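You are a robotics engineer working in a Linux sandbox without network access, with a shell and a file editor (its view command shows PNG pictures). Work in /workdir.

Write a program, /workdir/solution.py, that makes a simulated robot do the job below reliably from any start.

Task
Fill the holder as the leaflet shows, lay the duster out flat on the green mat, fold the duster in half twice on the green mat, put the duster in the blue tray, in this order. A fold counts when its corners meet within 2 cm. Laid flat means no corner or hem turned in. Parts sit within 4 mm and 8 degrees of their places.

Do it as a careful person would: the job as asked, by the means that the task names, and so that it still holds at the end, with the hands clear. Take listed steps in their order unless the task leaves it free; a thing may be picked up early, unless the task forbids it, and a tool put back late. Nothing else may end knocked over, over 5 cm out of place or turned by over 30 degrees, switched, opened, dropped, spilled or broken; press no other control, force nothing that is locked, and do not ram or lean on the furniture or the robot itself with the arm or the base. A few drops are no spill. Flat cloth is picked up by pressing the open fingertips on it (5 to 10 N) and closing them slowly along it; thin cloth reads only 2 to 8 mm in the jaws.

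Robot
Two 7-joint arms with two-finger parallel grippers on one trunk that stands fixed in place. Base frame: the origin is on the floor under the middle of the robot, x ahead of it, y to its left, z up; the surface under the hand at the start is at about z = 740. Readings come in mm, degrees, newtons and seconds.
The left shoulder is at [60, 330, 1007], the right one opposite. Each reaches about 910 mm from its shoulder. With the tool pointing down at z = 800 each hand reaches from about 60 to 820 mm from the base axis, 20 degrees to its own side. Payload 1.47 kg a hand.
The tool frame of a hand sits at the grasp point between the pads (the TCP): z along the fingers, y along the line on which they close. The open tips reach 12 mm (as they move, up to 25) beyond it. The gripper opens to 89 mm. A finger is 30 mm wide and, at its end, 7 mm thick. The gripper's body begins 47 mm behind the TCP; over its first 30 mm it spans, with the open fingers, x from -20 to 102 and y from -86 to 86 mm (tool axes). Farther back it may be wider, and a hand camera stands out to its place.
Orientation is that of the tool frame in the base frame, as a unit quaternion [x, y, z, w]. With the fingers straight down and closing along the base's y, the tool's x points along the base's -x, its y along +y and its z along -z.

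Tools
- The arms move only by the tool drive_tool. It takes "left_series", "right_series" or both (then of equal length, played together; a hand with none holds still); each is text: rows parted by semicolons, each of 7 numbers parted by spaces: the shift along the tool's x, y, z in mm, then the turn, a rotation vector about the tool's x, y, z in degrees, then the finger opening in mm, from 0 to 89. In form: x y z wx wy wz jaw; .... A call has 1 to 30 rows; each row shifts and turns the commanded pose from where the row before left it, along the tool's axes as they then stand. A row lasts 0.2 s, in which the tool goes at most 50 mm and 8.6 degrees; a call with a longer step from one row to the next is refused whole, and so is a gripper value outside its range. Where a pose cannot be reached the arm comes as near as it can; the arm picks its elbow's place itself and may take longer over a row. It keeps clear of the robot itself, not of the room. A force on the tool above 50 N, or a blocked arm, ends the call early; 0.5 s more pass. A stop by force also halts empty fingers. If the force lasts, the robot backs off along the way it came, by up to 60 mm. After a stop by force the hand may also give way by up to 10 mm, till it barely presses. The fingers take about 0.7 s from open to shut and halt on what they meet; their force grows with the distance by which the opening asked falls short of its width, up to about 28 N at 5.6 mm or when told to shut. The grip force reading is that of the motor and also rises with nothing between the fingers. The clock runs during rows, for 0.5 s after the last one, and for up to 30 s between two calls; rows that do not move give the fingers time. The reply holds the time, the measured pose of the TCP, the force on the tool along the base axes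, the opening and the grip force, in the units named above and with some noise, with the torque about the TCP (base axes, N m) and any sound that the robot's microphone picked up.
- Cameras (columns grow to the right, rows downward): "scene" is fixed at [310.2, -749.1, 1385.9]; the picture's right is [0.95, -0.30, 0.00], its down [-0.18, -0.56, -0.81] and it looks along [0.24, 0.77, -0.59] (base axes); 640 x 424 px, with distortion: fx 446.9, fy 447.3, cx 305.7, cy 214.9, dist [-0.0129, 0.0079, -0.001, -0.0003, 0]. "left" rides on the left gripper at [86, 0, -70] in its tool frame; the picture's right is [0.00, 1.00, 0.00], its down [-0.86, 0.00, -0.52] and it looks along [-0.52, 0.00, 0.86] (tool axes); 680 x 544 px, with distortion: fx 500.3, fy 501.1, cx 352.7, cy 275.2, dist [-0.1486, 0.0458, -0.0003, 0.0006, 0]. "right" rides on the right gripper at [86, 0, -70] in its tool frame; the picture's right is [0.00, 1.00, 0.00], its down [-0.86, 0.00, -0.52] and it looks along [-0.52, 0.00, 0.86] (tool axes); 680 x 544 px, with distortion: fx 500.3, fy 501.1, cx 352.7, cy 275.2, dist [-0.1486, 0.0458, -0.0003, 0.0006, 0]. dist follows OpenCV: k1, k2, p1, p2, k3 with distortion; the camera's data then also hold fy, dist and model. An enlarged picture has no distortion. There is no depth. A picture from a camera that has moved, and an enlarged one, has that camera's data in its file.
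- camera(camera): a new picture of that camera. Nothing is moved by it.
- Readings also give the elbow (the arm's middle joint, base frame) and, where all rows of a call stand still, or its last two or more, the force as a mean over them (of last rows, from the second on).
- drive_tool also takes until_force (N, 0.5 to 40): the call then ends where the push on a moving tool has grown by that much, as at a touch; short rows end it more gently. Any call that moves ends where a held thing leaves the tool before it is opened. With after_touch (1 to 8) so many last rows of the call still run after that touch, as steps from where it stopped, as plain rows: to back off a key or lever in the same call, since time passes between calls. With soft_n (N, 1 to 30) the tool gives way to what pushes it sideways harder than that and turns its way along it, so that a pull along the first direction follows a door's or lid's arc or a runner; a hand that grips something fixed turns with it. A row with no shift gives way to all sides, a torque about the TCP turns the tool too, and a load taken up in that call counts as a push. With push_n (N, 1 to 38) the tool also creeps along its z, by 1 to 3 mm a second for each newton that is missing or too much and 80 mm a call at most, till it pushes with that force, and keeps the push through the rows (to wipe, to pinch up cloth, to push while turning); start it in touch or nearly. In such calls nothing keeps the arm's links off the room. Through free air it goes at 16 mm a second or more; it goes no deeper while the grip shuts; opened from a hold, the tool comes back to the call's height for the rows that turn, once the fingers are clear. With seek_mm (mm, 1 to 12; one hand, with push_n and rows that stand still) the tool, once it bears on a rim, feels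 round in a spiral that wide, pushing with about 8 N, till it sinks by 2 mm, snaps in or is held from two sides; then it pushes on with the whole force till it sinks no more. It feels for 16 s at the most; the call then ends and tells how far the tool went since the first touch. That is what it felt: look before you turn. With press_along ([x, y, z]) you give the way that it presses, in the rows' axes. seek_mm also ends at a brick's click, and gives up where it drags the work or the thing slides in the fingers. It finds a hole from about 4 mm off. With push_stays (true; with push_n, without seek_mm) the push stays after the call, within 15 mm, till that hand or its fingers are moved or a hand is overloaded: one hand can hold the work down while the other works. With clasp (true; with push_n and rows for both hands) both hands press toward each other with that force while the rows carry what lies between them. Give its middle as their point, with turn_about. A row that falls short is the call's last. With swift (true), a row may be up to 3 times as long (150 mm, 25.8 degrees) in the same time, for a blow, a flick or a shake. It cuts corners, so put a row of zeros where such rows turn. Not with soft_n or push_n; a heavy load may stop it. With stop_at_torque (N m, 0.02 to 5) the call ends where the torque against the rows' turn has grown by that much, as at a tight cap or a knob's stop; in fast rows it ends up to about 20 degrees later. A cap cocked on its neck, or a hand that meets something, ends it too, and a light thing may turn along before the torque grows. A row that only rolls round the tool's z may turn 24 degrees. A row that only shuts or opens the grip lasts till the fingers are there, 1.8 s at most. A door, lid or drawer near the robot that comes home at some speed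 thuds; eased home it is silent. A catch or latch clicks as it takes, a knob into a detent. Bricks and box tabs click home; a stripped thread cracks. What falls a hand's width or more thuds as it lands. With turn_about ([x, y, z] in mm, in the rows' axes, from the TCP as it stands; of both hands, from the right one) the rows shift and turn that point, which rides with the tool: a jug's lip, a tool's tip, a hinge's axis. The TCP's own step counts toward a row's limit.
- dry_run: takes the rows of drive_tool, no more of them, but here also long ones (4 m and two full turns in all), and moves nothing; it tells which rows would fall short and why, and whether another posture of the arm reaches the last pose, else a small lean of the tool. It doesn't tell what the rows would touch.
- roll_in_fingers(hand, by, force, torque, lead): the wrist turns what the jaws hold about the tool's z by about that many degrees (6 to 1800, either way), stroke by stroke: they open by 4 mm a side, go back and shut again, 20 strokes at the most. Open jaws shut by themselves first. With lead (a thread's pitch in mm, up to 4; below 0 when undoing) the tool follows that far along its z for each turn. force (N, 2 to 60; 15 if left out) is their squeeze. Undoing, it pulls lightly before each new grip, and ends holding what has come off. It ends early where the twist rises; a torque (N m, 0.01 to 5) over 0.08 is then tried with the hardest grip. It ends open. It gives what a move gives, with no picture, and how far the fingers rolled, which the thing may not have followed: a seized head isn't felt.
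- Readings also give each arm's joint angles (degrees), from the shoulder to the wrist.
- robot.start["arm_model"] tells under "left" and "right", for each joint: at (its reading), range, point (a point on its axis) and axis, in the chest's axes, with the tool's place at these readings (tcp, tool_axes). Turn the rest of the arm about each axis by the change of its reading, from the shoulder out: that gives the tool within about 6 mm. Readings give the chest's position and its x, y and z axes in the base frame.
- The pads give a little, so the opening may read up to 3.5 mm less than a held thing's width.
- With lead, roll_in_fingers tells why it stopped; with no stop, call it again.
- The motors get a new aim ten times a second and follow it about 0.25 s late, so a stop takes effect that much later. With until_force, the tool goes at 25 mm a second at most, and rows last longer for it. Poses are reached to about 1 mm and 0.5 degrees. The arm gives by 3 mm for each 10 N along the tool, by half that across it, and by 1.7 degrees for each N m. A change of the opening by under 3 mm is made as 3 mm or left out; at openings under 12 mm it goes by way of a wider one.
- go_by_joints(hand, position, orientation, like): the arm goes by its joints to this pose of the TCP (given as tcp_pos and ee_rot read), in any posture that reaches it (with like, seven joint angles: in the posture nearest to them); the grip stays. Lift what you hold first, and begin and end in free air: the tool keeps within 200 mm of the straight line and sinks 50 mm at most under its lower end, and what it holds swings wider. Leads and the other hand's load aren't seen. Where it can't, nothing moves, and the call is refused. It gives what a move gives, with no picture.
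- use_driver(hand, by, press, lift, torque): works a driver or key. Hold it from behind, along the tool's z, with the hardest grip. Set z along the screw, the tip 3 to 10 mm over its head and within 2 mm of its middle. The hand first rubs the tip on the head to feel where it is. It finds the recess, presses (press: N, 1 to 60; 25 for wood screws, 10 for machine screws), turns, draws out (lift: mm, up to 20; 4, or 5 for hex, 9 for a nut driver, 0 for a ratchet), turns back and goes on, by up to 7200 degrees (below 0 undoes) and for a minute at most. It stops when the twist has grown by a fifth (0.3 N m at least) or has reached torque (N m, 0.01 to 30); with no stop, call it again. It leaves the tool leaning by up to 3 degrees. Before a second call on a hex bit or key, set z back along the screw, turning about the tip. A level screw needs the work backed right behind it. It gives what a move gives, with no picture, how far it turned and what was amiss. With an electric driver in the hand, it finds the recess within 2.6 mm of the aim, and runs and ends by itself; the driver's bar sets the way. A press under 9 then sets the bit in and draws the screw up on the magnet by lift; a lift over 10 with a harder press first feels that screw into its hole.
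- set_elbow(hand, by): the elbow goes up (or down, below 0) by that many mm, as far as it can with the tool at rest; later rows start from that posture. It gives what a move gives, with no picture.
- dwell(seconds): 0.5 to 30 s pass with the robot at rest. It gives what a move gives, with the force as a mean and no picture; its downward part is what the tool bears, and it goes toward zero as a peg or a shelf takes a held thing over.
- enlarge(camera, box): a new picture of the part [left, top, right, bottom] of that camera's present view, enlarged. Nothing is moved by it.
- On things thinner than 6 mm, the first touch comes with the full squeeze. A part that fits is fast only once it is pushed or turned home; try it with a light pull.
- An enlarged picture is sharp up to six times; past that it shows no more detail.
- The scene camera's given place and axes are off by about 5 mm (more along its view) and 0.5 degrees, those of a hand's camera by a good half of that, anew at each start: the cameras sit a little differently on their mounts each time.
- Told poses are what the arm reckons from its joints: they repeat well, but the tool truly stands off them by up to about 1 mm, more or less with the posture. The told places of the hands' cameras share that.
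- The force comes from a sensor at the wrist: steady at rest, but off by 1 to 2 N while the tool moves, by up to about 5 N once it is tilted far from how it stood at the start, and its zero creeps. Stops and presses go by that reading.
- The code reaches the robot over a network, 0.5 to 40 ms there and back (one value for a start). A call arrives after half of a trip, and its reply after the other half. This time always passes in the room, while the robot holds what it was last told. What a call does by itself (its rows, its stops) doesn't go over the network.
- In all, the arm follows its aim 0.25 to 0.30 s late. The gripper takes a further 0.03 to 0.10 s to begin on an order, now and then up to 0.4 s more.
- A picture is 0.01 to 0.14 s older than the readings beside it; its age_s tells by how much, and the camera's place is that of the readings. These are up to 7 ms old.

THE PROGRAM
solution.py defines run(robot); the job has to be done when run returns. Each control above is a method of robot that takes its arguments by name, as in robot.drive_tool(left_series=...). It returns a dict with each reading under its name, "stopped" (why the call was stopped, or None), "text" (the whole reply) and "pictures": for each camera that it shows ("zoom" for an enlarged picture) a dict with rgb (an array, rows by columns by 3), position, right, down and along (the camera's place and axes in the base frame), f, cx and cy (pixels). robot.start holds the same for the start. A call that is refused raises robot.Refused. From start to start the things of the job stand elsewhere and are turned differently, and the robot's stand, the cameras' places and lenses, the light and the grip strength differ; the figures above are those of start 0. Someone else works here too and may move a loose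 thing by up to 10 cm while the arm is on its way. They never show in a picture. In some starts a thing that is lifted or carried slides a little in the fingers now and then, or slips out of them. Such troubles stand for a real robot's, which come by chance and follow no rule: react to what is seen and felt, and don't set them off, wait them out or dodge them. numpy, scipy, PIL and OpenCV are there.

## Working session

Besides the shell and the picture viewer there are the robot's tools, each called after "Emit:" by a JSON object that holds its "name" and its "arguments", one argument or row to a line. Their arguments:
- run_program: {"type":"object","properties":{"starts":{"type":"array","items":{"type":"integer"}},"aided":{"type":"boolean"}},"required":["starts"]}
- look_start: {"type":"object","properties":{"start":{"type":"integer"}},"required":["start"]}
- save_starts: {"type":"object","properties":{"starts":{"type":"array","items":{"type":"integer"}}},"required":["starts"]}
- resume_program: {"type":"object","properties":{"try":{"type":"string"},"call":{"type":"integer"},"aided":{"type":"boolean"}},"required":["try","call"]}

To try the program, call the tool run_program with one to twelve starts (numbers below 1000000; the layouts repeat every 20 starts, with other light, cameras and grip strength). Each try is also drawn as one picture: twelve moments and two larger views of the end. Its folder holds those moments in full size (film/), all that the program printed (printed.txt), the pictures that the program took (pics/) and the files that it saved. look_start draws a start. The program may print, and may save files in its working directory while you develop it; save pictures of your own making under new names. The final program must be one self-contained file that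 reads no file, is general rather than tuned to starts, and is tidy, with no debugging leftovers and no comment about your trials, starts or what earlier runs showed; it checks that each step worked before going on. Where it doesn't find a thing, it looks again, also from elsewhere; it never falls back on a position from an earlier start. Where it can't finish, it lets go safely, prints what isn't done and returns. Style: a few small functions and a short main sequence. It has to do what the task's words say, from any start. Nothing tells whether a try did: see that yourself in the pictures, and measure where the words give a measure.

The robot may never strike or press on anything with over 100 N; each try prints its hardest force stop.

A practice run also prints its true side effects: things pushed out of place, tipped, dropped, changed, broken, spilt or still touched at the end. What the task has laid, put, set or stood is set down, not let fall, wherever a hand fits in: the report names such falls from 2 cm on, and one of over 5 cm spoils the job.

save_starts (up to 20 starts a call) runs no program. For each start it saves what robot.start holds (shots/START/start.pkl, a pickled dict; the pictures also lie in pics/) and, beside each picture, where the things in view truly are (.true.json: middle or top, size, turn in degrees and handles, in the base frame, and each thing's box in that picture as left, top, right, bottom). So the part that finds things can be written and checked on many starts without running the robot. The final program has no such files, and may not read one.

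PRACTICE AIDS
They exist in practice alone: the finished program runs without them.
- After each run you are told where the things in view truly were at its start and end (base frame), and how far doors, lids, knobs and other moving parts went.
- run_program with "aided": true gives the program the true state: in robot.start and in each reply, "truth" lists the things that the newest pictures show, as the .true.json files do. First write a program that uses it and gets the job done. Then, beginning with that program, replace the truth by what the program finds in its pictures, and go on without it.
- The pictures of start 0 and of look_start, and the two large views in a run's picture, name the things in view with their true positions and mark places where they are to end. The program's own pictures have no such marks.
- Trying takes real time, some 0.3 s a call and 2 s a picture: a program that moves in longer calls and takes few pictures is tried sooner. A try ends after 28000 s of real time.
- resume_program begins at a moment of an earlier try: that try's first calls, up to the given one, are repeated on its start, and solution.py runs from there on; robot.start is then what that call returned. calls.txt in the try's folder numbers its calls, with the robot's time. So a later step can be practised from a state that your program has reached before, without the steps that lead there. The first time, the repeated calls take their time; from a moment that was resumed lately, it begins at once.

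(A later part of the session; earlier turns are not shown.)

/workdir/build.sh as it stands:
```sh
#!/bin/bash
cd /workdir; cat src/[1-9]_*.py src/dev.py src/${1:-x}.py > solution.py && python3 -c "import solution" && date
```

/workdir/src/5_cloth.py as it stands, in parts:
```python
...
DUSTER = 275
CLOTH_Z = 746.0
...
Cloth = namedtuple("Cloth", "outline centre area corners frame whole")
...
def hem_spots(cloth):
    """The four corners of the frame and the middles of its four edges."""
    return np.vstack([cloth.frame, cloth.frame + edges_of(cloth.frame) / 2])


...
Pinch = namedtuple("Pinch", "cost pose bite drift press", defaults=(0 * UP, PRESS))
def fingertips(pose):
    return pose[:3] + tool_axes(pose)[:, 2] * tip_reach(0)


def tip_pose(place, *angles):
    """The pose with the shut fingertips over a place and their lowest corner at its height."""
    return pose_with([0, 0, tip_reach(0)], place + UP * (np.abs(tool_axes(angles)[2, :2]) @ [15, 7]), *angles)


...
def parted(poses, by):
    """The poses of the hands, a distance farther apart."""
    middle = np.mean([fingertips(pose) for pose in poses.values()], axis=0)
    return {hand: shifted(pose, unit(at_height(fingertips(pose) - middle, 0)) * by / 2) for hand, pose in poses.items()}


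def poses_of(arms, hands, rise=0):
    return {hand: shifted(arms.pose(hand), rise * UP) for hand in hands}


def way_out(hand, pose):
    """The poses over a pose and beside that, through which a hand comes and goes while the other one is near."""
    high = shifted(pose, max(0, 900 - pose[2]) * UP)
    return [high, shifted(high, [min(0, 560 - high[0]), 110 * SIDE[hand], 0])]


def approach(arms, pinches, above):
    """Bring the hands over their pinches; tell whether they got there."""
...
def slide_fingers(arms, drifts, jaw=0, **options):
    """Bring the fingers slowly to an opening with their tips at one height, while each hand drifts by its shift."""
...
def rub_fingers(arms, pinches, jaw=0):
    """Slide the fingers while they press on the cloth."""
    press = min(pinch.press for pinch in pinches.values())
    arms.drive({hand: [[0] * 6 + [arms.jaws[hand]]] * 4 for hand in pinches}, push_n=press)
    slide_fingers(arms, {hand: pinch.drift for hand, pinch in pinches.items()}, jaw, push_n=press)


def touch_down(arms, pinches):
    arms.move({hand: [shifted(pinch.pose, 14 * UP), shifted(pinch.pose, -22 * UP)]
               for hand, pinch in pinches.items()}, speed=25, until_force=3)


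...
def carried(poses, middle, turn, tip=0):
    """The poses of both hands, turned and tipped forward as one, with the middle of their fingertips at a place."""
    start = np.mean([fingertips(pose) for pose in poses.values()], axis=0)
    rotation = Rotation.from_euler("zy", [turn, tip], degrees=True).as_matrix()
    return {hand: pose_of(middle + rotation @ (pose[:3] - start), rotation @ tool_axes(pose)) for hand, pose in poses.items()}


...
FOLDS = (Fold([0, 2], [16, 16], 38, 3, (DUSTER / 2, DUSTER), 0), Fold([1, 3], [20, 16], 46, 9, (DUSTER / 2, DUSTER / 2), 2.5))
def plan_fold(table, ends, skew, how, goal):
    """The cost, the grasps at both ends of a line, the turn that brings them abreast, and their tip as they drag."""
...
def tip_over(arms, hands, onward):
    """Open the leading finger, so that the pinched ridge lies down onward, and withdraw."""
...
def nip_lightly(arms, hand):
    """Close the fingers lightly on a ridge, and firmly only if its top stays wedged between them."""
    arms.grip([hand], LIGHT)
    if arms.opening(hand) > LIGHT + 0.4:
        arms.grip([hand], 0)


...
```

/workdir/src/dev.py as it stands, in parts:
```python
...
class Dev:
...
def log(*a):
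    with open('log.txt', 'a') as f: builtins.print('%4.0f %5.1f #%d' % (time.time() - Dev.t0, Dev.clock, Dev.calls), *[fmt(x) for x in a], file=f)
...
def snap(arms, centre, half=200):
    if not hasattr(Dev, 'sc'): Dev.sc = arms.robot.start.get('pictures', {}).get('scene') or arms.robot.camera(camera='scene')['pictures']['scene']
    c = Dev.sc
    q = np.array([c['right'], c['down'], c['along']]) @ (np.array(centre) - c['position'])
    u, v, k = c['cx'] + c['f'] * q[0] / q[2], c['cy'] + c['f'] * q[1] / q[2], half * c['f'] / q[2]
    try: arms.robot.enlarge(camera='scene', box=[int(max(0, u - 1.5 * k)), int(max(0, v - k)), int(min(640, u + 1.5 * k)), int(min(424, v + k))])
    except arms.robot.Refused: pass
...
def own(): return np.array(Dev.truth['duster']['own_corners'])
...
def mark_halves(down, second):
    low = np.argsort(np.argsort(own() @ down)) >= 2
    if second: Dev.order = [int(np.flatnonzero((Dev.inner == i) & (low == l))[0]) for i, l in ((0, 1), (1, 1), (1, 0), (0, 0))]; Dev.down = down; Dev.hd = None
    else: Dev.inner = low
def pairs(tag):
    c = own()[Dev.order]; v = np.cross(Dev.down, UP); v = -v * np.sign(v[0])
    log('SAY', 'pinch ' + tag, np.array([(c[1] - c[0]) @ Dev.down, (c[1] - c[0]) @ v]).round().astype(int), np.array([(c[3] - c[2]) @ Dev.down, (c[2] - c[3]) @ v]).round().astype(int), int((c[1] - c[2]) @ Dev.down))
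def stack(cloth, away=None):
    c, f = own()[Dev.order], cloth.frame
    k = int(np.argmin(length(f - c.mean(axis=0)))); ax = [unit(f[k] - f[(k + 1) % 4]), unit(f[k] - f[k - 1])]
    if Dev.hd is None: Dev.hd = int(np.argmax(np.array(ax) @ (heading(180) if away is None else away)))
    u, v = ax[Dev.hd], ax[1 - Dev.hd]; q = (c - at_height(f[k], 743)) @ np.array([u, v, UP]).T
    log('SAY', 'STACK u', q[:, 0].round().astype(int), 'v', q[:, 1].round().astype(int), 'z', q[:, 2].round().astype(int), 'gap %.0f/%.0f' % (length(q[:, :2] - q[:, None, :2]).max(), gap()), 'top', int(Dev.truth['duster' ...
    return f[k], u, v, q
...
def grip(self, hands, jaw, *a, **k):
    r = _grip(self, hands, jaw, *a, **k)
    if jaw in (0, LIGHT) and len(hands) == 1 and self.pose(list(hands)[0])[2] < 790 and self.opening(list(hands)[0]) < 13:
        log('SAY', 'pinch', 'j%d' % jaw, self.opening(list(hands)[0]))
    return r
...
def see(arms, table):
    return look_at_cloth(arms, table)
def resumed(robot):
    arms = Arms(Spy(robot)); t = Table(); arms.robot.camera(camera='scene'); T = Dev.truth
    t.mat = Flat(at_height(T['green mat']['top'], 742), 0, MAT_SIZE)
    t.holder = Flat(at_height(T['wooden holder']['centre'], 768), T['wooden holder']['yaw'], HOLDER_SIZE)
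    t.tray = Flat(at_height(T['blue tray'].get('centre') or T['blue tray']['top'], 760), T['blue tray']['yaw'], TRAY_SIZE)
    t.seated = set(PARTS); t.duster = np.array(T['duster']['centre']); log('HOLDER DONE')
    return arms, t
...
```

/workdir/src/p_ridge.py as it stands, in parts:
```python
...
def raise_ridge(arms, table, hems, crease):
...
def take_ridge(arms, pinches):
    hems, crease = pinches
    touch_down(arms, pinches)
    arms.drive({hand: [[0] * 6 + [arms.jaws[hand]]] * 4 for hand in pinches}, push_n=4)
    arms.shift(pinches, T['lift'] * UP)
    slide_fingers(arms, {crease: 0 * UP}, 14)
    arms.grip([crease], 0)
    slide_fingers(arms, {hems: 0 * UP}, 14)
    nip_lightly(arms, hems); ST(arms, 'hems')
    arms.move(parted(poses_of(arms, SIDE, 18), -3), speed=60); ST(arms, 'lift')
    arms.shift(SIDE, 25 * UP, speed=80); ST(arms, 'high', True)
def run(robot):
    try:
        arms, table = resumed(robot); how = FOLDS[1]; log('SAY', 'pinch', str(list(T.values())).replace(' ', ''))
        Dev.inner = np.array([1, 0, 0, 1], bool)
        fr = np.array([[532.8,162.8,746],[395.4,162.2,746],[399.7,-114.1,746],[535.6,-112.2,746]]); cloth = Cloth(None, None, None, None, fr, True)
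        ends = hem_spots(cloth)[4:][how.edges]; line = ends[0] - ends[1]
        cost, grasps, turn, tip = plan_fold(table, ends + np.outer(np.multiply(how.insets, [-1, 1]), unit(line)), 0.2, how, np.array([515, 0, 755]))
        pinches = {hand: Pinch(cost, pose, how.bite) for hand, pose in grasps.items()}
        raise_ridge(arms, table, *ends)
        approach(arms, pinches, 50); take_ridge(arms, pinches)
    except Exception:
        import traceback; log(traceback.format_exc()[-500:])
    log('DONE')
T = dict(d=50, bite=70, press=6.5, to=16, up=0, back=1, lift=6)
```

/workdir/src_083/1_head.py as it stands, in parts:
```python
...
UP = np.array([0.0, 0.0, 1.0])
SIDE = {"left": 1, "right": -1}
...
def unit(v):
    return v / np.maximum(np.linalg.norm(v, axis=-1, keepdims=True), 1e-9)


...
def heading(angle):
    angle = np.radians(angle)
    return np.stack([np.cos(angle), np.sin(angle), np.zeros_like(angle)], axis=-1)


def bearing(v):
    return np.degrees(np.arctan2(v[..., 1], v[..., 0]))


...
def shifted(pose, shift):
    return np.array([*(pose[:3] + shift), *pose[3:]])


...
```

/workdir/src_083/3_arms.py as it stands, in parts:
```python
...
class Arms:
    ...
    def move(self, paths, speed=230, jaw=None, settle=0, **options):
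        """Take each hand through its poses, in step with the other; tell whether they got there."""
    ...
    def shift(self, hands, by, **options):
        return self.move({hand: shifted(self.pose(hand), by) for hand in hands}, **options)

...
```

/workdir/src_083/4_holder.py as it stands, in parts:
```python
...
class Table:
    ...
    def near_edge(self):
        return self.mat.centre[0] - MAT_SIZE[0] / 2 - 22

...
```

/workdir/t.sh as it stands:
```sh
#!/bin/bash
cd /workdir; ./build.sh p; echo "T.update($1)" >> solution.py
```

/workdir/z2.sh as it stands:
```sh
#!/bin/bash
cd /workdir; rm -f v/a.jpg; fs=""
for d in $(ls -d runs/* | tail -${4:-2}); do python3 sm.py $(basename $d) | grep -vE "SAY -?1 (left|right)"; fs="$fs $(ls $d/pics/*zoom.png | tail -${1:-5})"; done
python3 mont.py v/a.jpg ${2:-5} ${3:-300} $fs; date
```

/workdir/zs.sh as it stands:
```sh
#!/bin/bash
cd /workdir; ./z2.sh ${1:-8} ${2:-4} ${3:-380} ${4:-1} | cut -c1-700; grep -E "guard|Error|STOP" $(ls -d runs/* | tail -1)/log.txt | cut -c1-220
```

View /workdir/v/a.jpg

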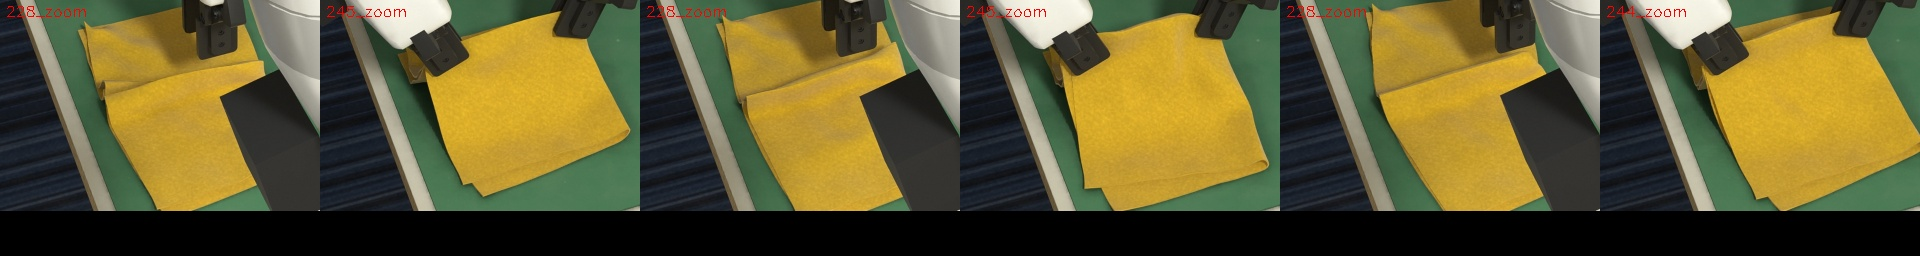

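```bash
cd /workdir && cp src/p.py src/p_ridge.py && cat > src/p.py <<'E'
def ST(arms, tag, hand=None):
    arms.robot.camera(camera='scene'); pairs(tag)
    if hand: snap(arms, fingertips(arms.pose(hand)) - 50 * UP, 110)
def run(robot):
    try:
        arms, table = resumed(robot); how = FOLDS[1]; log('SAY', 'pinch', str(list(T.values())).replace(' ', ''))
        Dev.inner = np.array([1, 0, 0, 1], bool)
        fr = np.array([[532.8,162.8,746],[395.4,162.2,746],[399.7,-114.1,746],[535.6,-112.2,746]]); cloth = Cloth(None, None, None, None, fr, True)
        hems, crease = hem_spots(cloth)[4:][how.edges]
        mark_halves(heading(-T['turn']), True); pairs('s')
        hand, bite = 'left', T['bite']
        pose = tip_pose(crease + T['d'] * unit(hems - crease), bearing(crease - hems) + 180, 0, 0)
        pinches = {hand: Pinch(0, pose, bite, press=T['press'])}
        approach(arms, pinches, 30); touch_down(arms, pinches)
        rub_fingers(arms, pinches, T['to']); ST(arms, 'rub')
        if T['to']:
            arms.shift([hand], T['lift'] * UP, speed=80)
            arms.grip([hand], T['jaw'])
        hanging = (DUSTER - bite) / 2 + 8
        place = np.array([table.mat.centre[0] - 78, 0, CLOTH_Z]); goal = place + [hanging - DUSTER / 4, 0, 9]
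        table.duster, brink = place, goal[0] - table.near_edge()
        start = poses_of(arms, [hand]); turn, tip = T['turn'], T['tip']
        way = [carried(start, goal + [-back, 0, up], turn, tip * (up > 0))[hand]
               for back, up in ((brink + 45, hanging + 55), (brink + 45, hanging - 40), (brink, hanging - 40), (40, 25), (-3, 2), (0, 0))]
        arms.move({hand: [shifted(start[hand], 140 * UP), way[0]]}, speed=140, settle=1); ST(arms, 'hang', hand)
        arms.move({hand: way[1:]}, speed=90); ST(arms, 'down', hand)
        tip_over(arms, [hand], heading(0)); Dev.last = 'fold'
        cloth = see(arms, table); stack(cloth)
    except Exception:
        import traceback; log(traceback.format_exc()[-500:])
    log('DONE')
T = dict(d=62, bite=80, press=6.5, to=16, lift=4, jaw=0, turn=90, tip=30)
E
./t.sh ""
```

```text
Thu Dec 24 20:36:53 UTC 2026
```

Emit:
{"name": "resume_program", "arguments": {
  "try": "085_start210",
  "call": 176,
  "aided": true
}}

```text
start 210: the program ran to its end; ended at 392 s after 24 calls; force stops 0; side effects: none; picture: runs/091_start210/film.png
truly, at the start (base frame, mm): wooden holder middle [657.0, 242.0, 755.0], turned 91.0 degrees; spray bottle middle [544.0, 30.0, 799.0], turned -5.0 degrees; glue stick middle [601.0, -8.0, 786.0], turned -28.0 degrees; grease pot middle [539.0, -52.0, 766.0], turned 179.0 degrees; oil bottle middle [701.0, -60.0, 791.0], turned 166.0 degrees; nozzle tube middle [586.0, 90.0, 774.0], turned -108.0 degrees; duster middle [490.0, 299.0, 756.0], its own corners [[583.0, 331.0, 741.0], [539.0, 268.0, 769.0], [398.0, 242.0, 741.0], [433.0, 376.0, 742.0]], 26% lying open; green mat top [547.0, 52.0, 742.0], turned -90.0 degrees; blue tray top [521.0, -259.0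, 744.0], turned -94.0 degrees; blue tray middle [521.0, -259.0, 751.0], turned -94.0 degrees
truly, at the end (base frame, mm): wooden holder middle [683.0, 242.0, 755.0], turned 91.0 degrees; spray bottle middle [686.0, 152.0, 809.0], turned 16.0 degrees; glue stick middle [684.0, 197.0, 795.0], turned -88.0 degrees; grease pot middle [682.0, 246.0, 775.0], turned 169.0 degrees; oil bottle middle [683.0, 300.0, 799.0], turned -94.0 degrees; nozzle tube middle [682.0, 339.0, 781.0], turned -157.0 degrees; duster middle [475.0, -8.0, 747.0], its own corners [[382.0, -52.0, 743.0], [405.0, -65.0, 743.0], [432.0, -81.0, 757.0], [414.0, -72.0, 744.0]], 29% lying open; green mat top [547.0, 52.0, 742.0], turned -90.0 degrees; blue tray top [521.0, -259.0, 744.0], turned -94.0 degrees
```

```bash
cd /workdir && ./zs.sh 3 3 520 1
```

```text
== 091_start210 pokes 0 seats 0 ups 0 stops 0 notes 0; end 95s
P[62,80,6.5,16,4,0,90,30] Ps [3,-2] [2,5] 277 Prub [7,-3] [1,5] 221 Pj0 7.50 Phang [-4,28] [14,9] -15 Pdown [-13,23] [10,18] -20 (3.5)30 !SAY STACK u [-24,-1,-34,-52] v [-18,-27,-13,-7] z [0,0,1,14] gap 55/59 top 28
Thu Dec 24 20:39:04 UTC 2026
```

View /workdir/v/a.jpg

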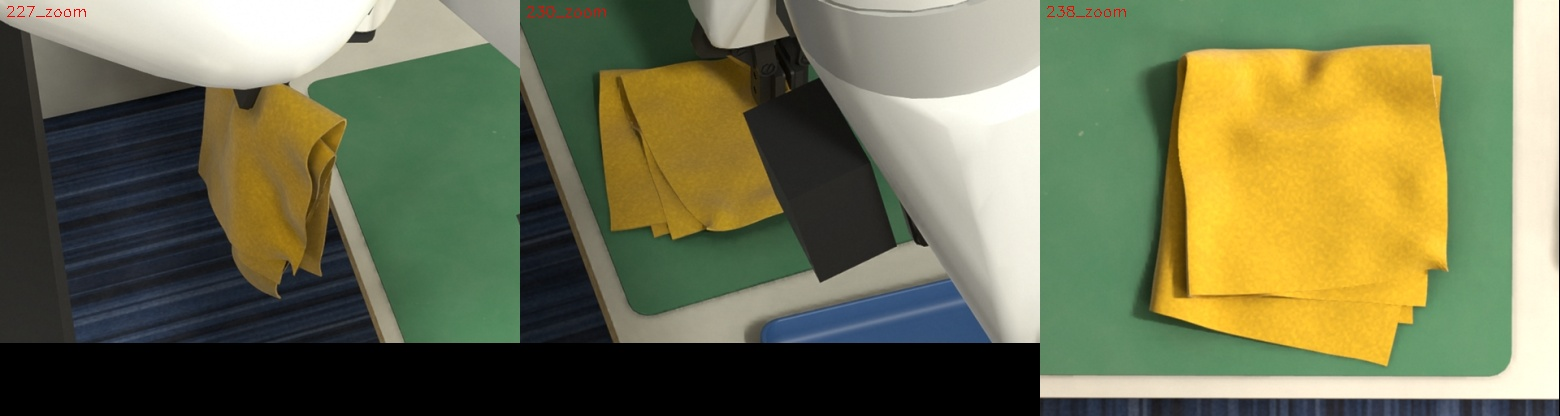

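```bash
cd /workdir && ./t.sh "jaw=7, d=75"
```

```text
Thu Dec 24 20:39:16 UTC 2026
```

Emit:
{"name": "resume_program", "arguments": {
  "try": "085_start210",
  "call": 176,
  "aided": true
}}

```text
start 210: the program ran to its end; ended at 405 s after 34 calls; force stops 0; side effects: duster on the floor; picture: runs/092_start210/film.png
truly, at the start (base frame, mm): wooden holder middle [657.0, 242.0, 755.0], turned 91.0 degrees; spray bottle middle [544.0, 30.0, 799.0], turned -5.0 degrees; glue stick middle [601.0, -8.0, 786.0], turned -28.0 degrees; grease pot middle [539.0, -52.0, 766.0], turned 179.0 degrees; oil bottle middle [701.0, -60.0, 791.0], turned 166.0 degrees; nozzle tube middle [586.0, 90.0, 774.0], turned -108.0 degrees; duster middle [490.0, 299.0, 756.0], its own corners [[583.0, 331.0, 741.0], [539.0, 268.0, 769.0], [398.0, 242.0, 741.0], [433.0, 376.0, 742.0]], 26% lying open; green mat top [547.0, 52.0, 742.0], turned -90.0 degrees; blue tray top [521.0, -259.0, 744.0], turned -94.0 degrees; blue tray middle [521.0, -259.0, 751.0], turned -94.0 degrees
truly, at the end (base frame, mm): wooden holder middle [683.0, 242.0, 755.0], turned 91.0 degrees; grease pot middle [682.0, 246.0, 775.0], turned 169.0 degrees; duster middle [348.0, 0.0, 12.0], its own corners [[403.0, -69.0, 17.0], [266.0, 4.0, 31.0], [433.0, -75.0, 1.0], [463.0, -35.0, 3.0]], 32% lying open; green mat top [547.0, 52.0, 742.0], turned -90.0 degrees; blue tray top [521.0, -259.0, 744.0], turned -94.0 degrees; blue tray middle [521.0, -259.0, 751.0], turned -94.0 degrees
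```

```bash
cd /workdir && ./t.sh "jaw=7, d=90, press=12, lift=5"
```

```text
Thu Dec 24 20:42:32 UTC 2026
```

Emit:
{"name": "resume_program", "arguments": {
  "try": "085_start210",
  "call": 176,
  "aided": true
}}

```text
start 210: the program ran to its end; ended at 393 s after 24 calls; force stops 0; side effects: none; picture: runs/093_start210/film.png
truly, at the start (base frame, mm): wooden holder middle [657.0, 242.0, 755.0], turned 91.0 degrees; spray bottle middle [544.0, 30.0, 799.0], turned -5.0 degrees; glue stick middle [601.0, -8.0, 786.0], turned -28.0 degrees; grease pot middle [539.0, -52.0, 766.0], turned 179.0 degrees; oil bottle middle [701.0, -60.0, 791.0], turned 166.0 degrees; nozzle tube middle [586.0, 90.0, 774.0], turned -108.0 degrees; duster middle [490.0, 299.0, 756.0], its own corners [[583.0, 331.0, 741.0], [539.0, 268.0, 769.0], [398.0, 242.0, 741.0], [433.0, 376.0, 742.0]], 26% lying open; green mat top [547.0, 52.0, 742.0], turned -90.0 degrees; blue tray top [521.0, -259.0, 744.0], turned -94.0 degrees; blue tray middle [521.0, -259.0, 751.0], turned -94.0 degrees
truly, at the end (base frame, mm): wooden holder middle [683.0, 242.0, 755.0], turned 91.0 degrees; spray bottle middle [686.0, 152.0, 809.0], turned 16.0 degrees; glue stick middle [684.0, 197.0, 795.0], turned -88.0 degrees; grease pot middle [682.0, 246.0, 775.0], turned 169.0 degrees; oil bottle middle [683.0, 300.0, 799.0], turned -94.0 degrees; nozzle tube middle [682.0, 339.0, 781.0], turned -157.0 degrees; duster middle [486.0, 31.0, 753.0], its own corners [[437.0, -11.0, 743.0], [456.0, -52.0, 743.0], [385.0, 56.0, 743.0], [394.0, 42.0, 748.0]], 25% lying open; green mat top [547.0, 52.0, 742.0], turned -90.0 degrees; blue tray top [521.0, -259.0, 744.0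], turned -94.0 degrees
```

```bash
cd /workdir && ./zs.sh 3 3 480 2
```

```text
== 092_start210 pokes 0 seats 0 ups 0 stops 0 notes 0; end 161s
P[75,80,6.5,16,4,7,90,30] Ps [3,-2] [2,5] 277 Prub [14,-4] [2,5] 226 Pj7 9.50 Phang [-3,23] [37,-1] 32 !LOST Pdown [81,-134] [41,-29] 31 (6.8)4 !SAY STACK u [5,56,12,57] v [-96,50,104,81] z [-712,-726,-740,-742] gap 201/203 top -691
== 093_start210 pokes 0 seats 0 ups 0 stops 0 notes 0; end 107s
P[90,80,12,16,5,7,90,30] Ps [3,-2] [2,5] 277 Prub [16,-5] [2,6] 216 Pj7 11.20 !LOST Phang [-39,7] [-17,-3] 32 Pdown [-44,13] [-14,-6] 44 (6.5)25 !SAY STACK u [-16,-17,-1,1] v [-142,-98,-30,-13] z [0,0,5,0] gap 130/129 top 32
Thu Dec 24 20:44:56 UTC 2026
  58 371.3 #10   STOP stopped in row 8 (left hand): the held thing left the tool; the commanded pose is now the measured one
```

View /workdir/v/a.jpg

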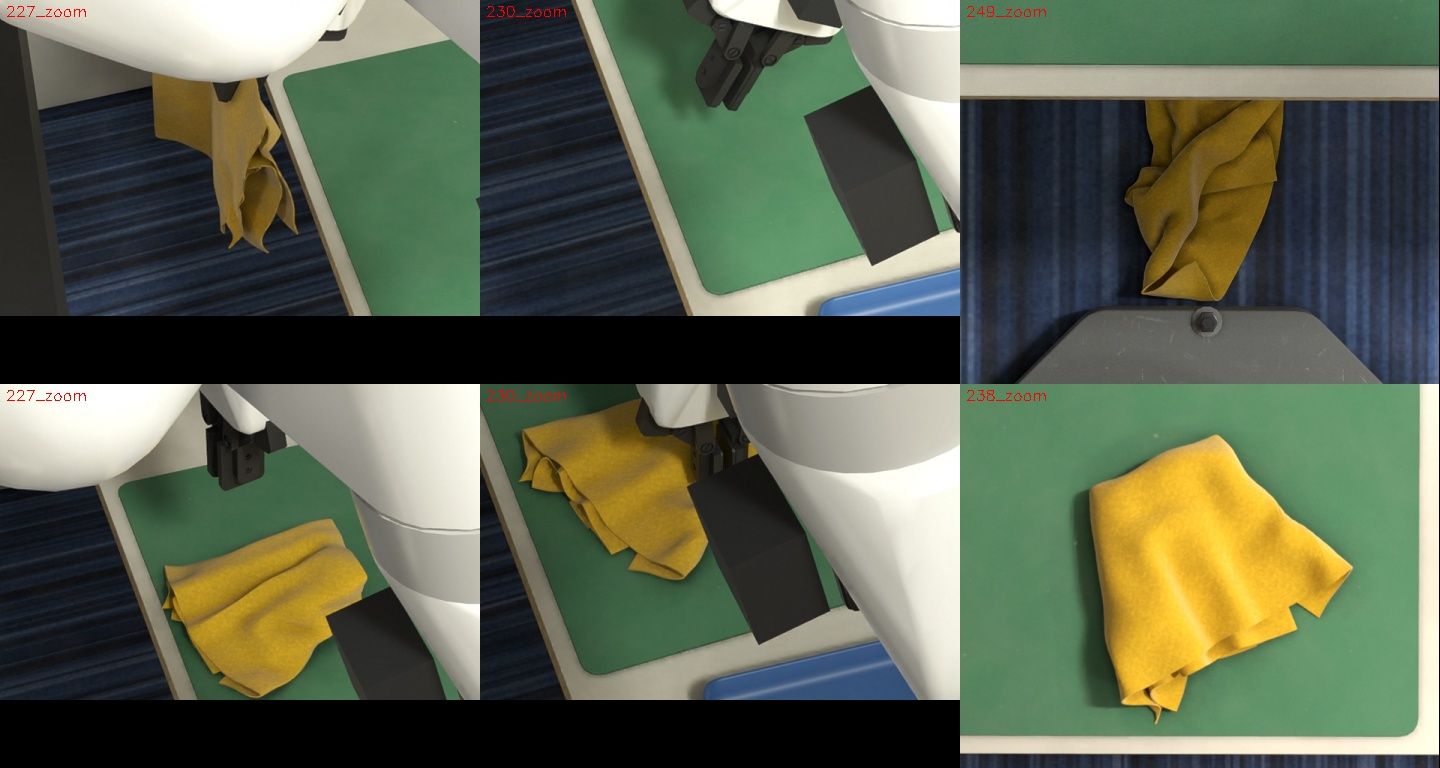

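```bash
cd /workdir && cp src/p_ridge.py src/p.py && python3 - <<'E'
s=open('src/p.py').read()
s=s.replace("slide_fingers(arms, {hems: 0 * UP}, 14)","slide_fingers(arms, {hems: T['slide'] * heading(180) + (6 - T['lift']) * UP}, T['pre'])")
s=s.replace("slide_fingers(arms, {crease: 0 * UP}, 14)","slide_fingers(arms, {crease: 1 * heading(0) + (6 - T['lift']) * UP}, 14)")
s=s.replace("np.multiply(how.insets, [-1, 1])","[-20 - T['slide'], 16]")
s=s.replace("        raise_ridge(arms, table, *ends)","        h = list(pinches)[0]; pinches[h] = pinches[h]._replace(bite=T['hb']); log('SAY', 'pinch lean', grasps[h][4])\n        raise_ridge(arms, table, *ends)")
s=s.replace("; ST(arms, 'lift')\n    arms.shift(SIDE, 25 * UP, speed=80); ST(arms, 'high', True)","; arms.shift(SIDE, 25 * UP, speed=80); ST(arms, 'high', True)")
s=s.replace("T = dict(d=50, bite=70,","T = dict(slide=0, hb=46, pre=14, d=58, bite=76,")
open('src/p.py','w').write(s)
E
./t.sh "hb=24"
```

```text
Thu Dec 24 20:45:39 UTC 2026
```

Emit:
{"name": "resume_program", "arguments": {
  "try": "085_start210",
  "call": 176,
  "aided": true
}}

```text
start 210: the program ran to its end; ended at 414 s after 28 calls; force stops 0; side effects: duster is still touched; picture: runs/094_start210/film.png
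truly, at the start (base frame, mm): wooden holder middle [657.0, 242.0, 755.0], turned 91.0 degrees; spray bottle middle [544.0, 30.0, 799.0], turned -5.0 degrees; glue stick middle [601.0, -8.0, 786.0], turned -28.0 degrees; grease pot middle [539.0, -52.0, 766.0], turned 179.0 degrees; oil bottle middle [701.0, -60.0, 791.0], turned 166.0 degrees; nozzle tube middle [586.0, 90.0, 774.0], turned -108.0 degrees; duster middle [490.0, 299.0, 756.0], its own corners [[583.0, 331.0, 741.0], [539.0, 268.0, 769.0], [398.0, 242.0, 741.0], [433.0, 376.0, 742.0]], 26% lying open; green mat top [547.0, 52.0, 742.0], turned -90.0 degrees; blue tray top [521.0, -259.0, 744.0], turned -94.0 degrees; blue tray middle [521.0, -259.0, 751.0], turned -94.0 degrees
truly, at the end (base frame, mm): wooden holder middle [683.0, 242.0, 755.0], turned 91.0 degrees; spray bottle middle [686.0, 152.0, 809.0], turned 16.0 degrees; glue stick middle [684.0, 197.0, 795.0], turned -88.0 degrees; grease pot middle [682.0, 246.0, 775.0], turned 169.0 degrees; oil bottle middle [683.0, 300.0, 799.0], turned -94.0 degrees; nozzle tube middle [682.0, 339.0, 781.0], turned -157.0 degrees; duster middle [470.0, 22.0, 763.0], its own corners [[411.0, -82.0, 743.0], [404.0, -72.0, 746.0], [422.0, 121.0, 754.0], [417.0, 125.0, 743.0]], 35% lying open; green mat top [547.0, 52.0, 742.0], turned -90.0 degrees; blue tray top [521.0, -259.0, 744.0], turned -94.0 degrees; blue tray middle [521.0, -259.0, 751.0], turned -94.0 degrees; leaflet middle [947.0, 80.0, 873.0], turned -92.0 degrees
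```

```bash
cd /workdir && ./t.sh "slide=24"
```

```text
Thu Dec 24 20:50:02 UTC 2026
```

Emit:
{"name": "resume_program", "arguments": {
  "try": "085_start210",
  "call": 176,
  "aided": true
}}

```text
start 210: the program ran to its end; ended at 396 s after 28 calls; force stops 0; side effects: duster is still touched; picture: runs/095_start210/film.png
truly, at the start (base frame, mm): wooden holder middle [657.0, 242.0, 755.0], turned 91.0 degrees; spray bottle middle [544.0, 30.0, 799.0], turned -5.0 degrees; glue stick middle [601.0, -8.0, 786.0], turned -28.0 degrees; grease pot middle [539.0, -52.0, 766.0], turned 179.0 degrees; oil bottle middle [701.0, -60.0, 791.0], turned 166.0 degrees; nozzle tube middle [586.0, 90.0, 774.0], turned -108.0 degrees; duster middle [490.0, 299.0, 756.0], its own corners [[583.0, 331.0, 741.0], [539.0, 268.0, 769.0], [398.0, 242.0, 741.0], [433.0, 376.0, 742.0]], 26% lying open; green mat top [547.0, 52.0, 742.0], turned -90.0 degrees; blue tray top [521.0, -259.0, 744.0], turned -94.0 degrees; blue tray middle [521.0, -259.0, 751.0], turned -94.0 degrees
truly, at the end (base frame, mm): wooden holder middle [683.0, 242.0, 755.0], turned 91.0 degrees; spray bottle middle [686.0, 152.0, 809.0], turned 16.0 degrees; glue stick middle [684.0, 197.0, 795.0], turned -88.0 degrees; grease pot middle [682.0, 246.0, 775.0], turned 169.0 degrees; oil bottle middle [683.0, 300.0, 799.0], turned -94.0 degrees; nozzle tube middle [682.0, 339.0, 781.0], turned -157.0 degrees; duster middle [465.0, 22.0, 765.0], its own corners [[397.0, -67.0, 744.0], [392.0, -56.0, 746.0], [412.0, 110.0, 755.0], [410.0, 116.0, 743.0]], 33% lying open; green mat top [547.0, 52.0, 742.0], turned -90.0 degrees; blue tray top [521.0, -259.0, 744.0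], turned -94.0 degrees; blue tray middle [521.0, -259.0, 751.0], turned -94.0 degrees; leaflet middle [947.0, 80.0, 873.0], turned -92.0 degrees
```

```bash
cd /workdir && ./t.sh "lift=22"
```

```text
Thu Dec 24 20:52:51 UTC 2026
```

Emit:
{"name": "resume_program", "arguments": {
  "try": "085_start210",
  "call": 176,
  "aided": true
}}

```text
start 210: the program ran to its end; ended at 397 s after 28 calls; force stops 0; side effects: duster is still touched; picture: runs/096_start210/film.png
truly, at the start (base frame, mm): wooden holder middle [657.0, 242.0, 755.0], turned 91.0 degrees; spray bottle middle [544.0, 30.0, 799.0], turned -5.0 degrees; glue stick middle [601.0, -8.0, 786.0], turned -28.0 degrees; grease pot middle [539.0, -52.0, 766.0], turned 179.0 degrees; oil bottle middle [701.0, -60.0, 791.0], turned 166.0 degrees; nozzle tube middle [586.0, 90.0, 774.0], turned -108.0 degrees; duster middle [490.0, 299.0, 756.0], its own corners [[583.0, 331.0, 741.0], [539.0, 268.0, 769.0], [398.0, 242.0, 741.0], [433.0, 376.0, 742.0]], 26% lying open; green mat top [547.0, 52.0, 742.0], turned -90.0 degrees; blue tray top [521.0, -259.0, 744.0], turned -94.0 degrees; blue tray middle [521.0, -259.0, 751.0], turned -94.0 degrees
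truly, at the end (base frame, mm): wooden holder middle [683.0, 242.0, 755.0], turned 91.0 degrees; spray bottle middle [686.0, 152.0, 809.0], turned 16.0 degrees; glue stick middle [684.0, 197.0, 795.0], turned -88.0 degrees; grease pot middle [682.0, 246.0, 775.0], turned 169.0 degrees; oil bottle middle [683.0, 300.0, 799.0], turned -94.0 degrees; nozzle tube middle [682.0, 339.0, 781.0], turned -157.0 degrees; duster middle [469.0, 26.0, 761.0], its own corners [[412.0, -90.0, 746.0], [394.0, -60.0, 746.0], [418.0, 128.0, 755.0], [413.0, 135.0, 743.0]], 39% lying open; green mat top [547.0, 52.0, 742.0], turned -90.0 degrees; blue tray top [521.0, -259.0, 744.0], turned -94.0 degrees; blue tray middle [521.0, -259.0, 751.0], turned -94.0 degrees; leaflet middle [947.0, 80.0, 873.0], turned -92.0 degrees
```

```bash
cd /workdir && ./zs.sh 2 6 320 3
```

```text
== 094_start210 pokes 0 seats 0 ups 0 stops 0 notes 0; end 216s
P[0,24,14,58,76,6.5,16,0,1,6] Pk0.2 Ps [3,-2] [2,5] 277 Plean -24.00 Prub [6,-3] [2,5] 229 Pj7 6.00 Pfree [5,-4] [2,5] 231 Pj0 4.80 Pj7 7.20 Phems [7,-5] [4,5] 237 Phigh [10,-7] [4,5] 206
== 095_start210 pokes 0 seats 0 ups 0 stops 0 notes 0; end 129s
P[24,46,14,58,76,6.5,16,0,1,6] Pk0.2 Ps [3,-2] [2,5] 277 Plean -30.00 Prub [5,-3] [2,5] 223 Pj7 5.20 Pfree [4,-3] [2,5] 226 Pj0 3.50 Pj7 6.50 Phems [9,-6] [7,1] 223 Phigh [11,-6] [6,2] 182
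== 096_start210 pokes 0 seats 0 ups 0 stops 0 notes 0; end 120s
P[0,46,14,58,76,6.5,16,0,1,22] Pk0.2 Ps [3,-2] [2,5] 277 Plean -24.00 Prub [10,-4] [2,5] 234 Pj7 6.50 Pfree [12,-7] [2,5] 234 Pj0 4.80 Pj7 5.20 Phems [21,-14] [2,6] 238 Phigh [30,-18] [7,5] 224
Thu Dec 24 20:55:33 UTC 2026
```

```bash
cd /workdir && sed -i "s/    nip_lightly(arms, hems); ST(arms, 'hems')/    (nip_lightly(arms, hems) if T['pre'] > 8 else log('SAY', 'pinch w', arms.opening(hems))); ST(arms, 'hems')/" src/p.py && ./t.sh "slide=30, hb=36, pre=7"
```

```text
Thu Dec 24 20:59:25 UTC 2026
```

Emit:
{"name": "resume_program", "arguments": {
  "try": "085_start210",
  "call": 176,
  "aided": true
}}

```text
start 210: the program ran to its end; ended at 396 s after 27 calls; force stops 0; side effects: duster is still touched; picture: runs/097_start210/film.png
truly, at the start (base frame, mm): wooden holder middle [657.0, 242.0, 755.0], turned 91.0 degrees; spray bottle middle [544.0, 30.0, 799.0], turned -5.0 degrees; glue stick middle [601.0, -8.0, 786.0], turned -28.0 degrees; grease pot middle [539.0, -52.0, 766.0], turned 179.0 degrees; oil bottle middle [701.0, -60.0, 791.0], turned 166.0 degrees; nozzle tube middle [586.0, 90.0, 774.0], turned -108.0 degrees; duster middle [490.0, 299.0, 756.0], its own corners [[583.0, 331.0, 741.0], [539.0, 268.0, 769.0], [398.0, 242.0, 741.0], [433.0, 376.0, 742.0]], 26% lying open; green mat top [547.0, 52.0, 742.0], turned -90.0 degrees; blue tray top [521.0, -259.0, 744.0], turned -94.0 degrees; blue tray middle [521.0, -259.0, 751.0], turned -94.0 degrees
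truly, at the end (base frame, mm): wooden holder middle [683.0, 242.0, 755.0], turned 91.0 degrees; spray bottle middle [686.0, 152.0, 809.0], turned 16.0 degrees; glue stick middle [684.0, 197.0, 795.0], turned -88.0 degrees; grease pot middle [682.0, 246.0, 775.0], turned 169.0 degrees; oil bottle middle [683.0, 300.0, 799.0], turned -94.0 degrees; nozzle tube middle [682.0, 339.0, 781.0], turned -157.0 degrees; duster middle [465.0, 26.0, 766.0], its own corners [[416.0, -76.0, 746.0], [396.0, -57.0, 745.0], [413.0, 117.0, 754.0], [411.0, 123.0, 743.0]], 34% lying open; green mat top [547.0, 52.0, 742.0], turned -90.0 degrees; blue tray top [521.0, -259.0, 744.0], turned -94.0 degrees; blue tray middle [521.0, -259.0, 751.0], turned -94.0 degrees; leaflet middle [947.0, 80.0, 873.0], turned -92.0 degrees
```

```bash
cd /workdir && ./t.sh "slide=24, hb=36, up=12"
```

```text
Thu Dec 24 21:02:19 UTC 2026
```

Emit:
{"name": "resume_program", "arguments": {
  "try": "085_start210",
  "call": 176,
  "aided": true
}}

```text
start 210: the program ran to its end; ended at 399 s after 30 calls; force stops 0; side effects: duster is still touched; picture: runs/098_start210/film.png
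truly, at the start (base frame, mm): wooden holder middle [657.0, 242.0, 755.0], turned 91.0 degrees; spray bottle middle [544.0, 30.0, 799.0], turned -5.0 degrees; glue stick middle [601.0, -8.0, 786.0], turned -28.0 degrees; grease pot middle [539.0, -52.0, 766.0], turned 179.0 degrees; oil bottle middle [701.0, -60.0, 791.0], turned 166.0 degrees; nozzle tube middle [586.0, 90.0, 774.0], turned -108.0 degrees; duster middle [490.0, 299.0, 756.0], its own corners [[583.0, 331.0, 741.0], [539.0, 268.0, 769.0], [398.0, 242.0, 741.0], [433.0, 376.0, 742.0]], 26% lying open; green mat top [547.0, 52.0, 742.0], turned -90.0 degrees; blue tray top [521.0, -259.0, 744.0], turned -94.0 degrees; blue tray middle [521.0, -259.0, 751.0], turned -94.0 degrees
truly, at the end (base frame, mm): wooden holder middle [683.0, 242.0, 755.0], turned 91.0 degrees; spray bottle middle [686.0, 152.0, 809.0], turned 16.0 degrees; glue stick middle [684.0, 197.0, 795.0], turned -88.0 degrees; grease pot middle [682.0, 246.0, 775.0], turned 169.0 degrees; oil bottle middle [683.0, 300.0, 799.0], turned -94.0 degrees; nozzle tube middle [682.0, 339.0, 781.0], turned -157.0 degrees; duster middle [470.0, 31.0, 765.0], its own corners [[435.0, -80.0, 745.0], [420.0, -67.0, 746.0], [413.0, 127.0, 754.0], [407.0, 129.0, 743.0]], 35% lying open; green mat top [547.0, 52.0, 742.0], turned -90.0 degrees; blue tray top [521.0, -259.0, 744.0], turned -94.0 degrees; blue tray middle [521.0, -259.0, 751.0], turned -94.0 degrees; leaflet middle [947.0, 80.0, 873.0], turned -92.0 degrees
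```

```bash
cd /workdir && ./zs.sh 2 4 440 4 | tail -5
```

```text
== 097_start210 pokes 0 seats 0 ups 0 stops 0 notes 0; end 124s
P[30,36,7,58,76,6.5,16,0,1,6] Pk0.2 Ps [3,-2] [2,5] 277 Plean -30.00 Prub [5,-3] [2,6] 226 Pj7 6.00 Pfree [4,-3] [2,5] 227 Pj0 4.00 Pw 10.80 Phems [14,-15] [7,3] 232 Phigh [19,-20] [6,2] 199
== 098_start210 pokes 0 seats 0 ups 0 stops 0 notes 0; end 151s
P[24,36,14,58,76,6.5,16,12,1,6] Pk0.2 Ps [3,-2] [2,5] 277 Plean -30.00 Prub [7,-3] [2,5] 231 Pj7 6.50 Pfree [6,-4] [2,6] 229 Pj0 4.00 Pj7 10.50 Pj0 9.50 Phems [13,-14] [2,6] 235 Phigh [13,-15] [2,6] 209
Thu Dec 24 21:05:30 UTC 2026
```

View /workdir/v/a.jpg

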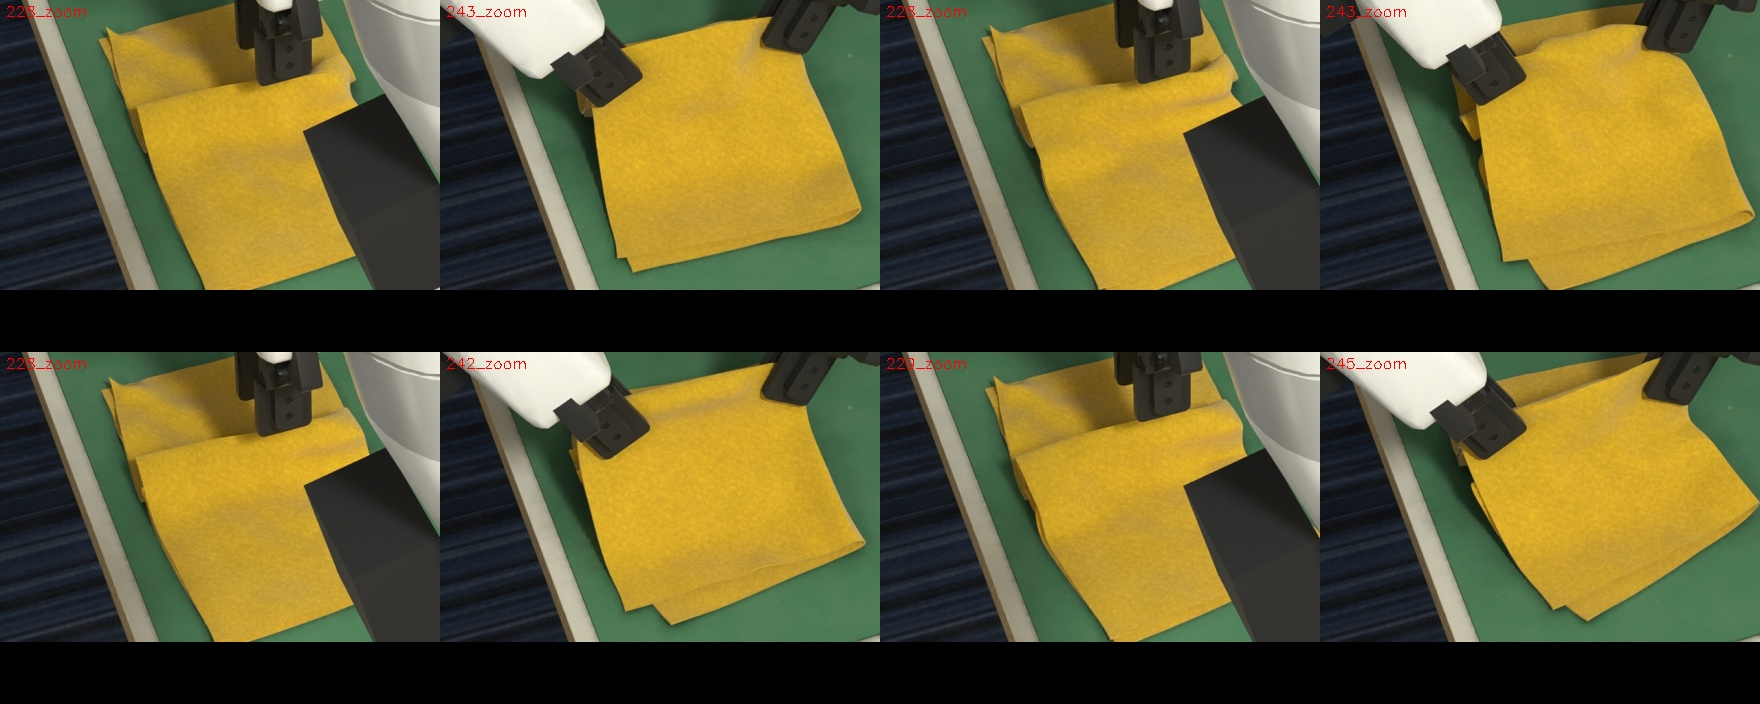

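```bash
cd /workdir && cp src/p.py src/p_slide.py && cat > src/p.py <<'E'
def ST(arms, tag, pic=False):
    arms.robot.camera(camera='scene'); pairs(tag)
    if pic: snap(arms, np.array([440, 20, 755]), 85)
def take_ridge(arms, pinches, ends):
    hems, crease = pinches
    goal = pinches[hems].pose
    first = {hems: Pinch(0, tip_pose(ends[1] + T['d'] * unit(ends[0] - ends[1]), goal[3], 0, 0), T['bite'])}
    approach(arms, first, 30); touch_down(arms, first)
    rub_fingers(arms, first, 16); ST(arms, 'rub')
    rise = (arms.pose(hems)[2] - first[hems].pose[2] + T['lift']) * UP
    arms.shift([hems], 6 * UP, speed=80)
    if T['nip']: nip_lightly(arms, hems); arms.grip([hems], T['run'])
    arms.move({hems: shifted(goal, rise)}, speed=40, jaw=T['run']); ST(arms, 'ran', True)
    log('SAY', 'pinch x', own()[:, 0].astype(int))
    pose = pinches[crease].pose
    arms.move({crease: [*way_out(crease, pose)[::-1], shifted(pose, 45 * UP)]}, jaw=46)
    touch_down(arms, {crease: pinches[crease]})
    arms.shift([crease], 4 * UP)
    slide_fingers(arms, {crease: 1 * heading(0)}, 14)
    arms.grip([crease], 0)
    nip_lightly(arms, hems); ST(arms, 'hems')
    arms.move(parted(poses_of(arms, SIDE, 18), -3), speed=60); arms.shift(SIDE, 25 * UP, speed=80); ST(arms, 'high', True)
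def run(robot):
    try:
        arms, table = resumed(robot); how = FOLDS[1]; log('SAY', 'pinch', str(list(T.values())).replace(' ', ''))
        Dev.inner = np.array([1, 0, 0, 1], bool)
        fr = np.array([[532.8,162.8,746],[395.4,162.2,746],[399.7,-114.1,746],[535.6,-112.2,746]]); cloth = Cloth(None, None, None, None, fr, True)
        ends = hem_spots(cloth)[4:][how.edges]; line = ends[0] - ends[1]
        cost, grasps, turn, tip = plan_fold(table, ends + np.outer([-20, 16], unit(line)), 0.2, how, np.array([515, 0, 755]))
        take_ridge(arms, {hand: Pinch(cost, pose, how.bite) for hand, pose in grasps.items()}, ends)
    except Exception:
        import traceback; log(traceback.format_exc()[-500:])
    log('DONE')
T = dict(d=58, bite=76, nip=1, run=16, lift=4)
E
./t.sh ""
```

```text
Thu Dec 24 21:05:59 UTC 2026
```

Emit:
{"name": "resume_program", "arguments": {
  "try": "085_start210",
  "call": 176,
  "aided": true
}}

```text
start 210: the program ran to its end; ended at 388 s after 25 calls; force stops 0; side effects: none; picture: runs/099_start210/film.png
truly, at the start (base frame, mm): wooden holder middle [657.0, 242.0, 755.0], turned 91.0 degrees; spray bottle middle [544.0, 30.0, 799.0], turned -5.0 degrees; glue stick middle [601.0, -8.0, 786.0], turned -28.0 degrees; grease pot middle [539.0, -52.0, 766.0], turned 179.0 degrees; oil bottle middle [701.0, -60.0, 791.0], turned 166.0 degrees; nozzle tube middle [586.0, 90.0, 774.0], turned -108.0 degrees; duster middle [490.0, 299.0, 756.0], its own corners [[583.0, 331.0, 741.0], [539.0, 268.0, 769.0], [398.0, 242.0, 741.0], [433.0, 376.0, 742.0]], 26% lying open; green mat top [547.0, 52.0, 742.0], turned -90.0 degrees; blue tray top [521.0, -259.0, 744.0], turned -94.0 degrees; blue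 tray middle [521.0, -259.0, 751.0], turned -94.0 degrees
truly, at the end (base frame, mm): wooden holder middle [683.0, 242.0, 755.0], turned 91.0 degrees; spray bottle middle [686.0, 152.0, 809.0], turned 16.0 degrees; glue stick middle [684.0, 197.0, 795.0], turned -88.0 degrees; grease pot middle [682.0, 246.0, 775.0], turned 169.0 degrees; oil bottle middle [683.0, 300.0, 799.0], turned -94.0 degrees; nozzle tube middle [682.0, 339.0, 781.0], turned -157.0 degrees; duster middle [434.0, 28.0, 750.0], its own corners [[383.0, -81.0, 744.0], [377.0, -78.0, 747.0], [385.0, 125.0, 754.0], [380.0, 128.0, 743.0]], 36% lying open; green mat top [547.0, 52.0, 742.0], turned -90.0 degrees; blue tray top [521.0, -259.0, 744.0], turned -94.0 degrees; blue tray middle [521.0, -259.0, 751.0], turned -94.0 degrees; leaflet middle [947.0, 80.0, 873.0], turned -92.0 degrees
```

```bash
cd /workdir && ./t.sh "nip=0"
```

```text
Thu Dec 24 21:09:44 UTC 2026
```

Emit:
{"name": "resume_program", "arguments": {
  "try": "085_start210",
  "call": 176,
  "aided": true
}}

```text
start 210: the program ran to its end; ended at 385 s after 23 calls; force stops 0; side effects: duster is still touched; picture: runs/100_start210/film.png
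truly, at the start (base frame, mm): wooden holder middle [657.0, 242.0, 755.0], turned 91.0 degrees; spray bottle middle [544.0, 30.0, 799.0], turned -5.0 degrees; glue stick middle [601.0, -8.0, 786.0], turned -28.0 degrees; grease pot middle [539.0, -52.0, 766.0], turned 179.0 degrees; oil bottle middle [701.0, -60.0, 791.0], turned 166.0 degrees; nozzle tube middle [586.0, 90.0, 774.0], turned -108.0 degrees; duster middle [490.0, 299.0, 756.0], its own corners [[583.0, 331.0, 741.0], [539.0, 268.0, 769.0], [398.0, 242.0, 741.0], [433.0, 376.0, 742.0]], 26% lying open; green mat top [547.0, 52.0, 742.0], turned -90.0 degrees; blue tray top [521.0, -259.0, 744.0], turned -94.0 degrees; blue tray middle [521.0, -259.0, 751.0], turned -94.0 degrees
truly, at the end (base frame, mm): wooden holder middle [683.0, 242.0, 755.0], turned 91.0 degrees; spray bottle middle [686.0, 152.0, 809.0], turned 16.0 degrees; glue stick middle [684.0, 197.0, 795.0], turned -88.0 degrees; grease pot middle [682.0, 246.0, 775.0], turned 169.0 degrees; oil bottle middle [683.0, 300.0, 799.0], turned -94.0 degrees; nozzle tube middle [682.0, 339.0, 781.0], turned -157.0 degrees; duster middle [437.0, 25.0, 766.0], its own corners [[381.0, -73.0, 744.0], [378.0, -73.0, 747.0], [379.0, 115.0, 755.0], [379.0, 119.0, 743.0]], 34% lying open; green mat top [547.0, 52.0, 742.0], turned -90.0 degrees; blue tray top [521.0, -259.0, 744.0], turned -94.0 degrees; blue tray middle [521.0, -259.0, 751.0], turned -94.0 degrees; leaflet middle [947.0, 80.0, 873.0], turned -92.0 degrees
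```

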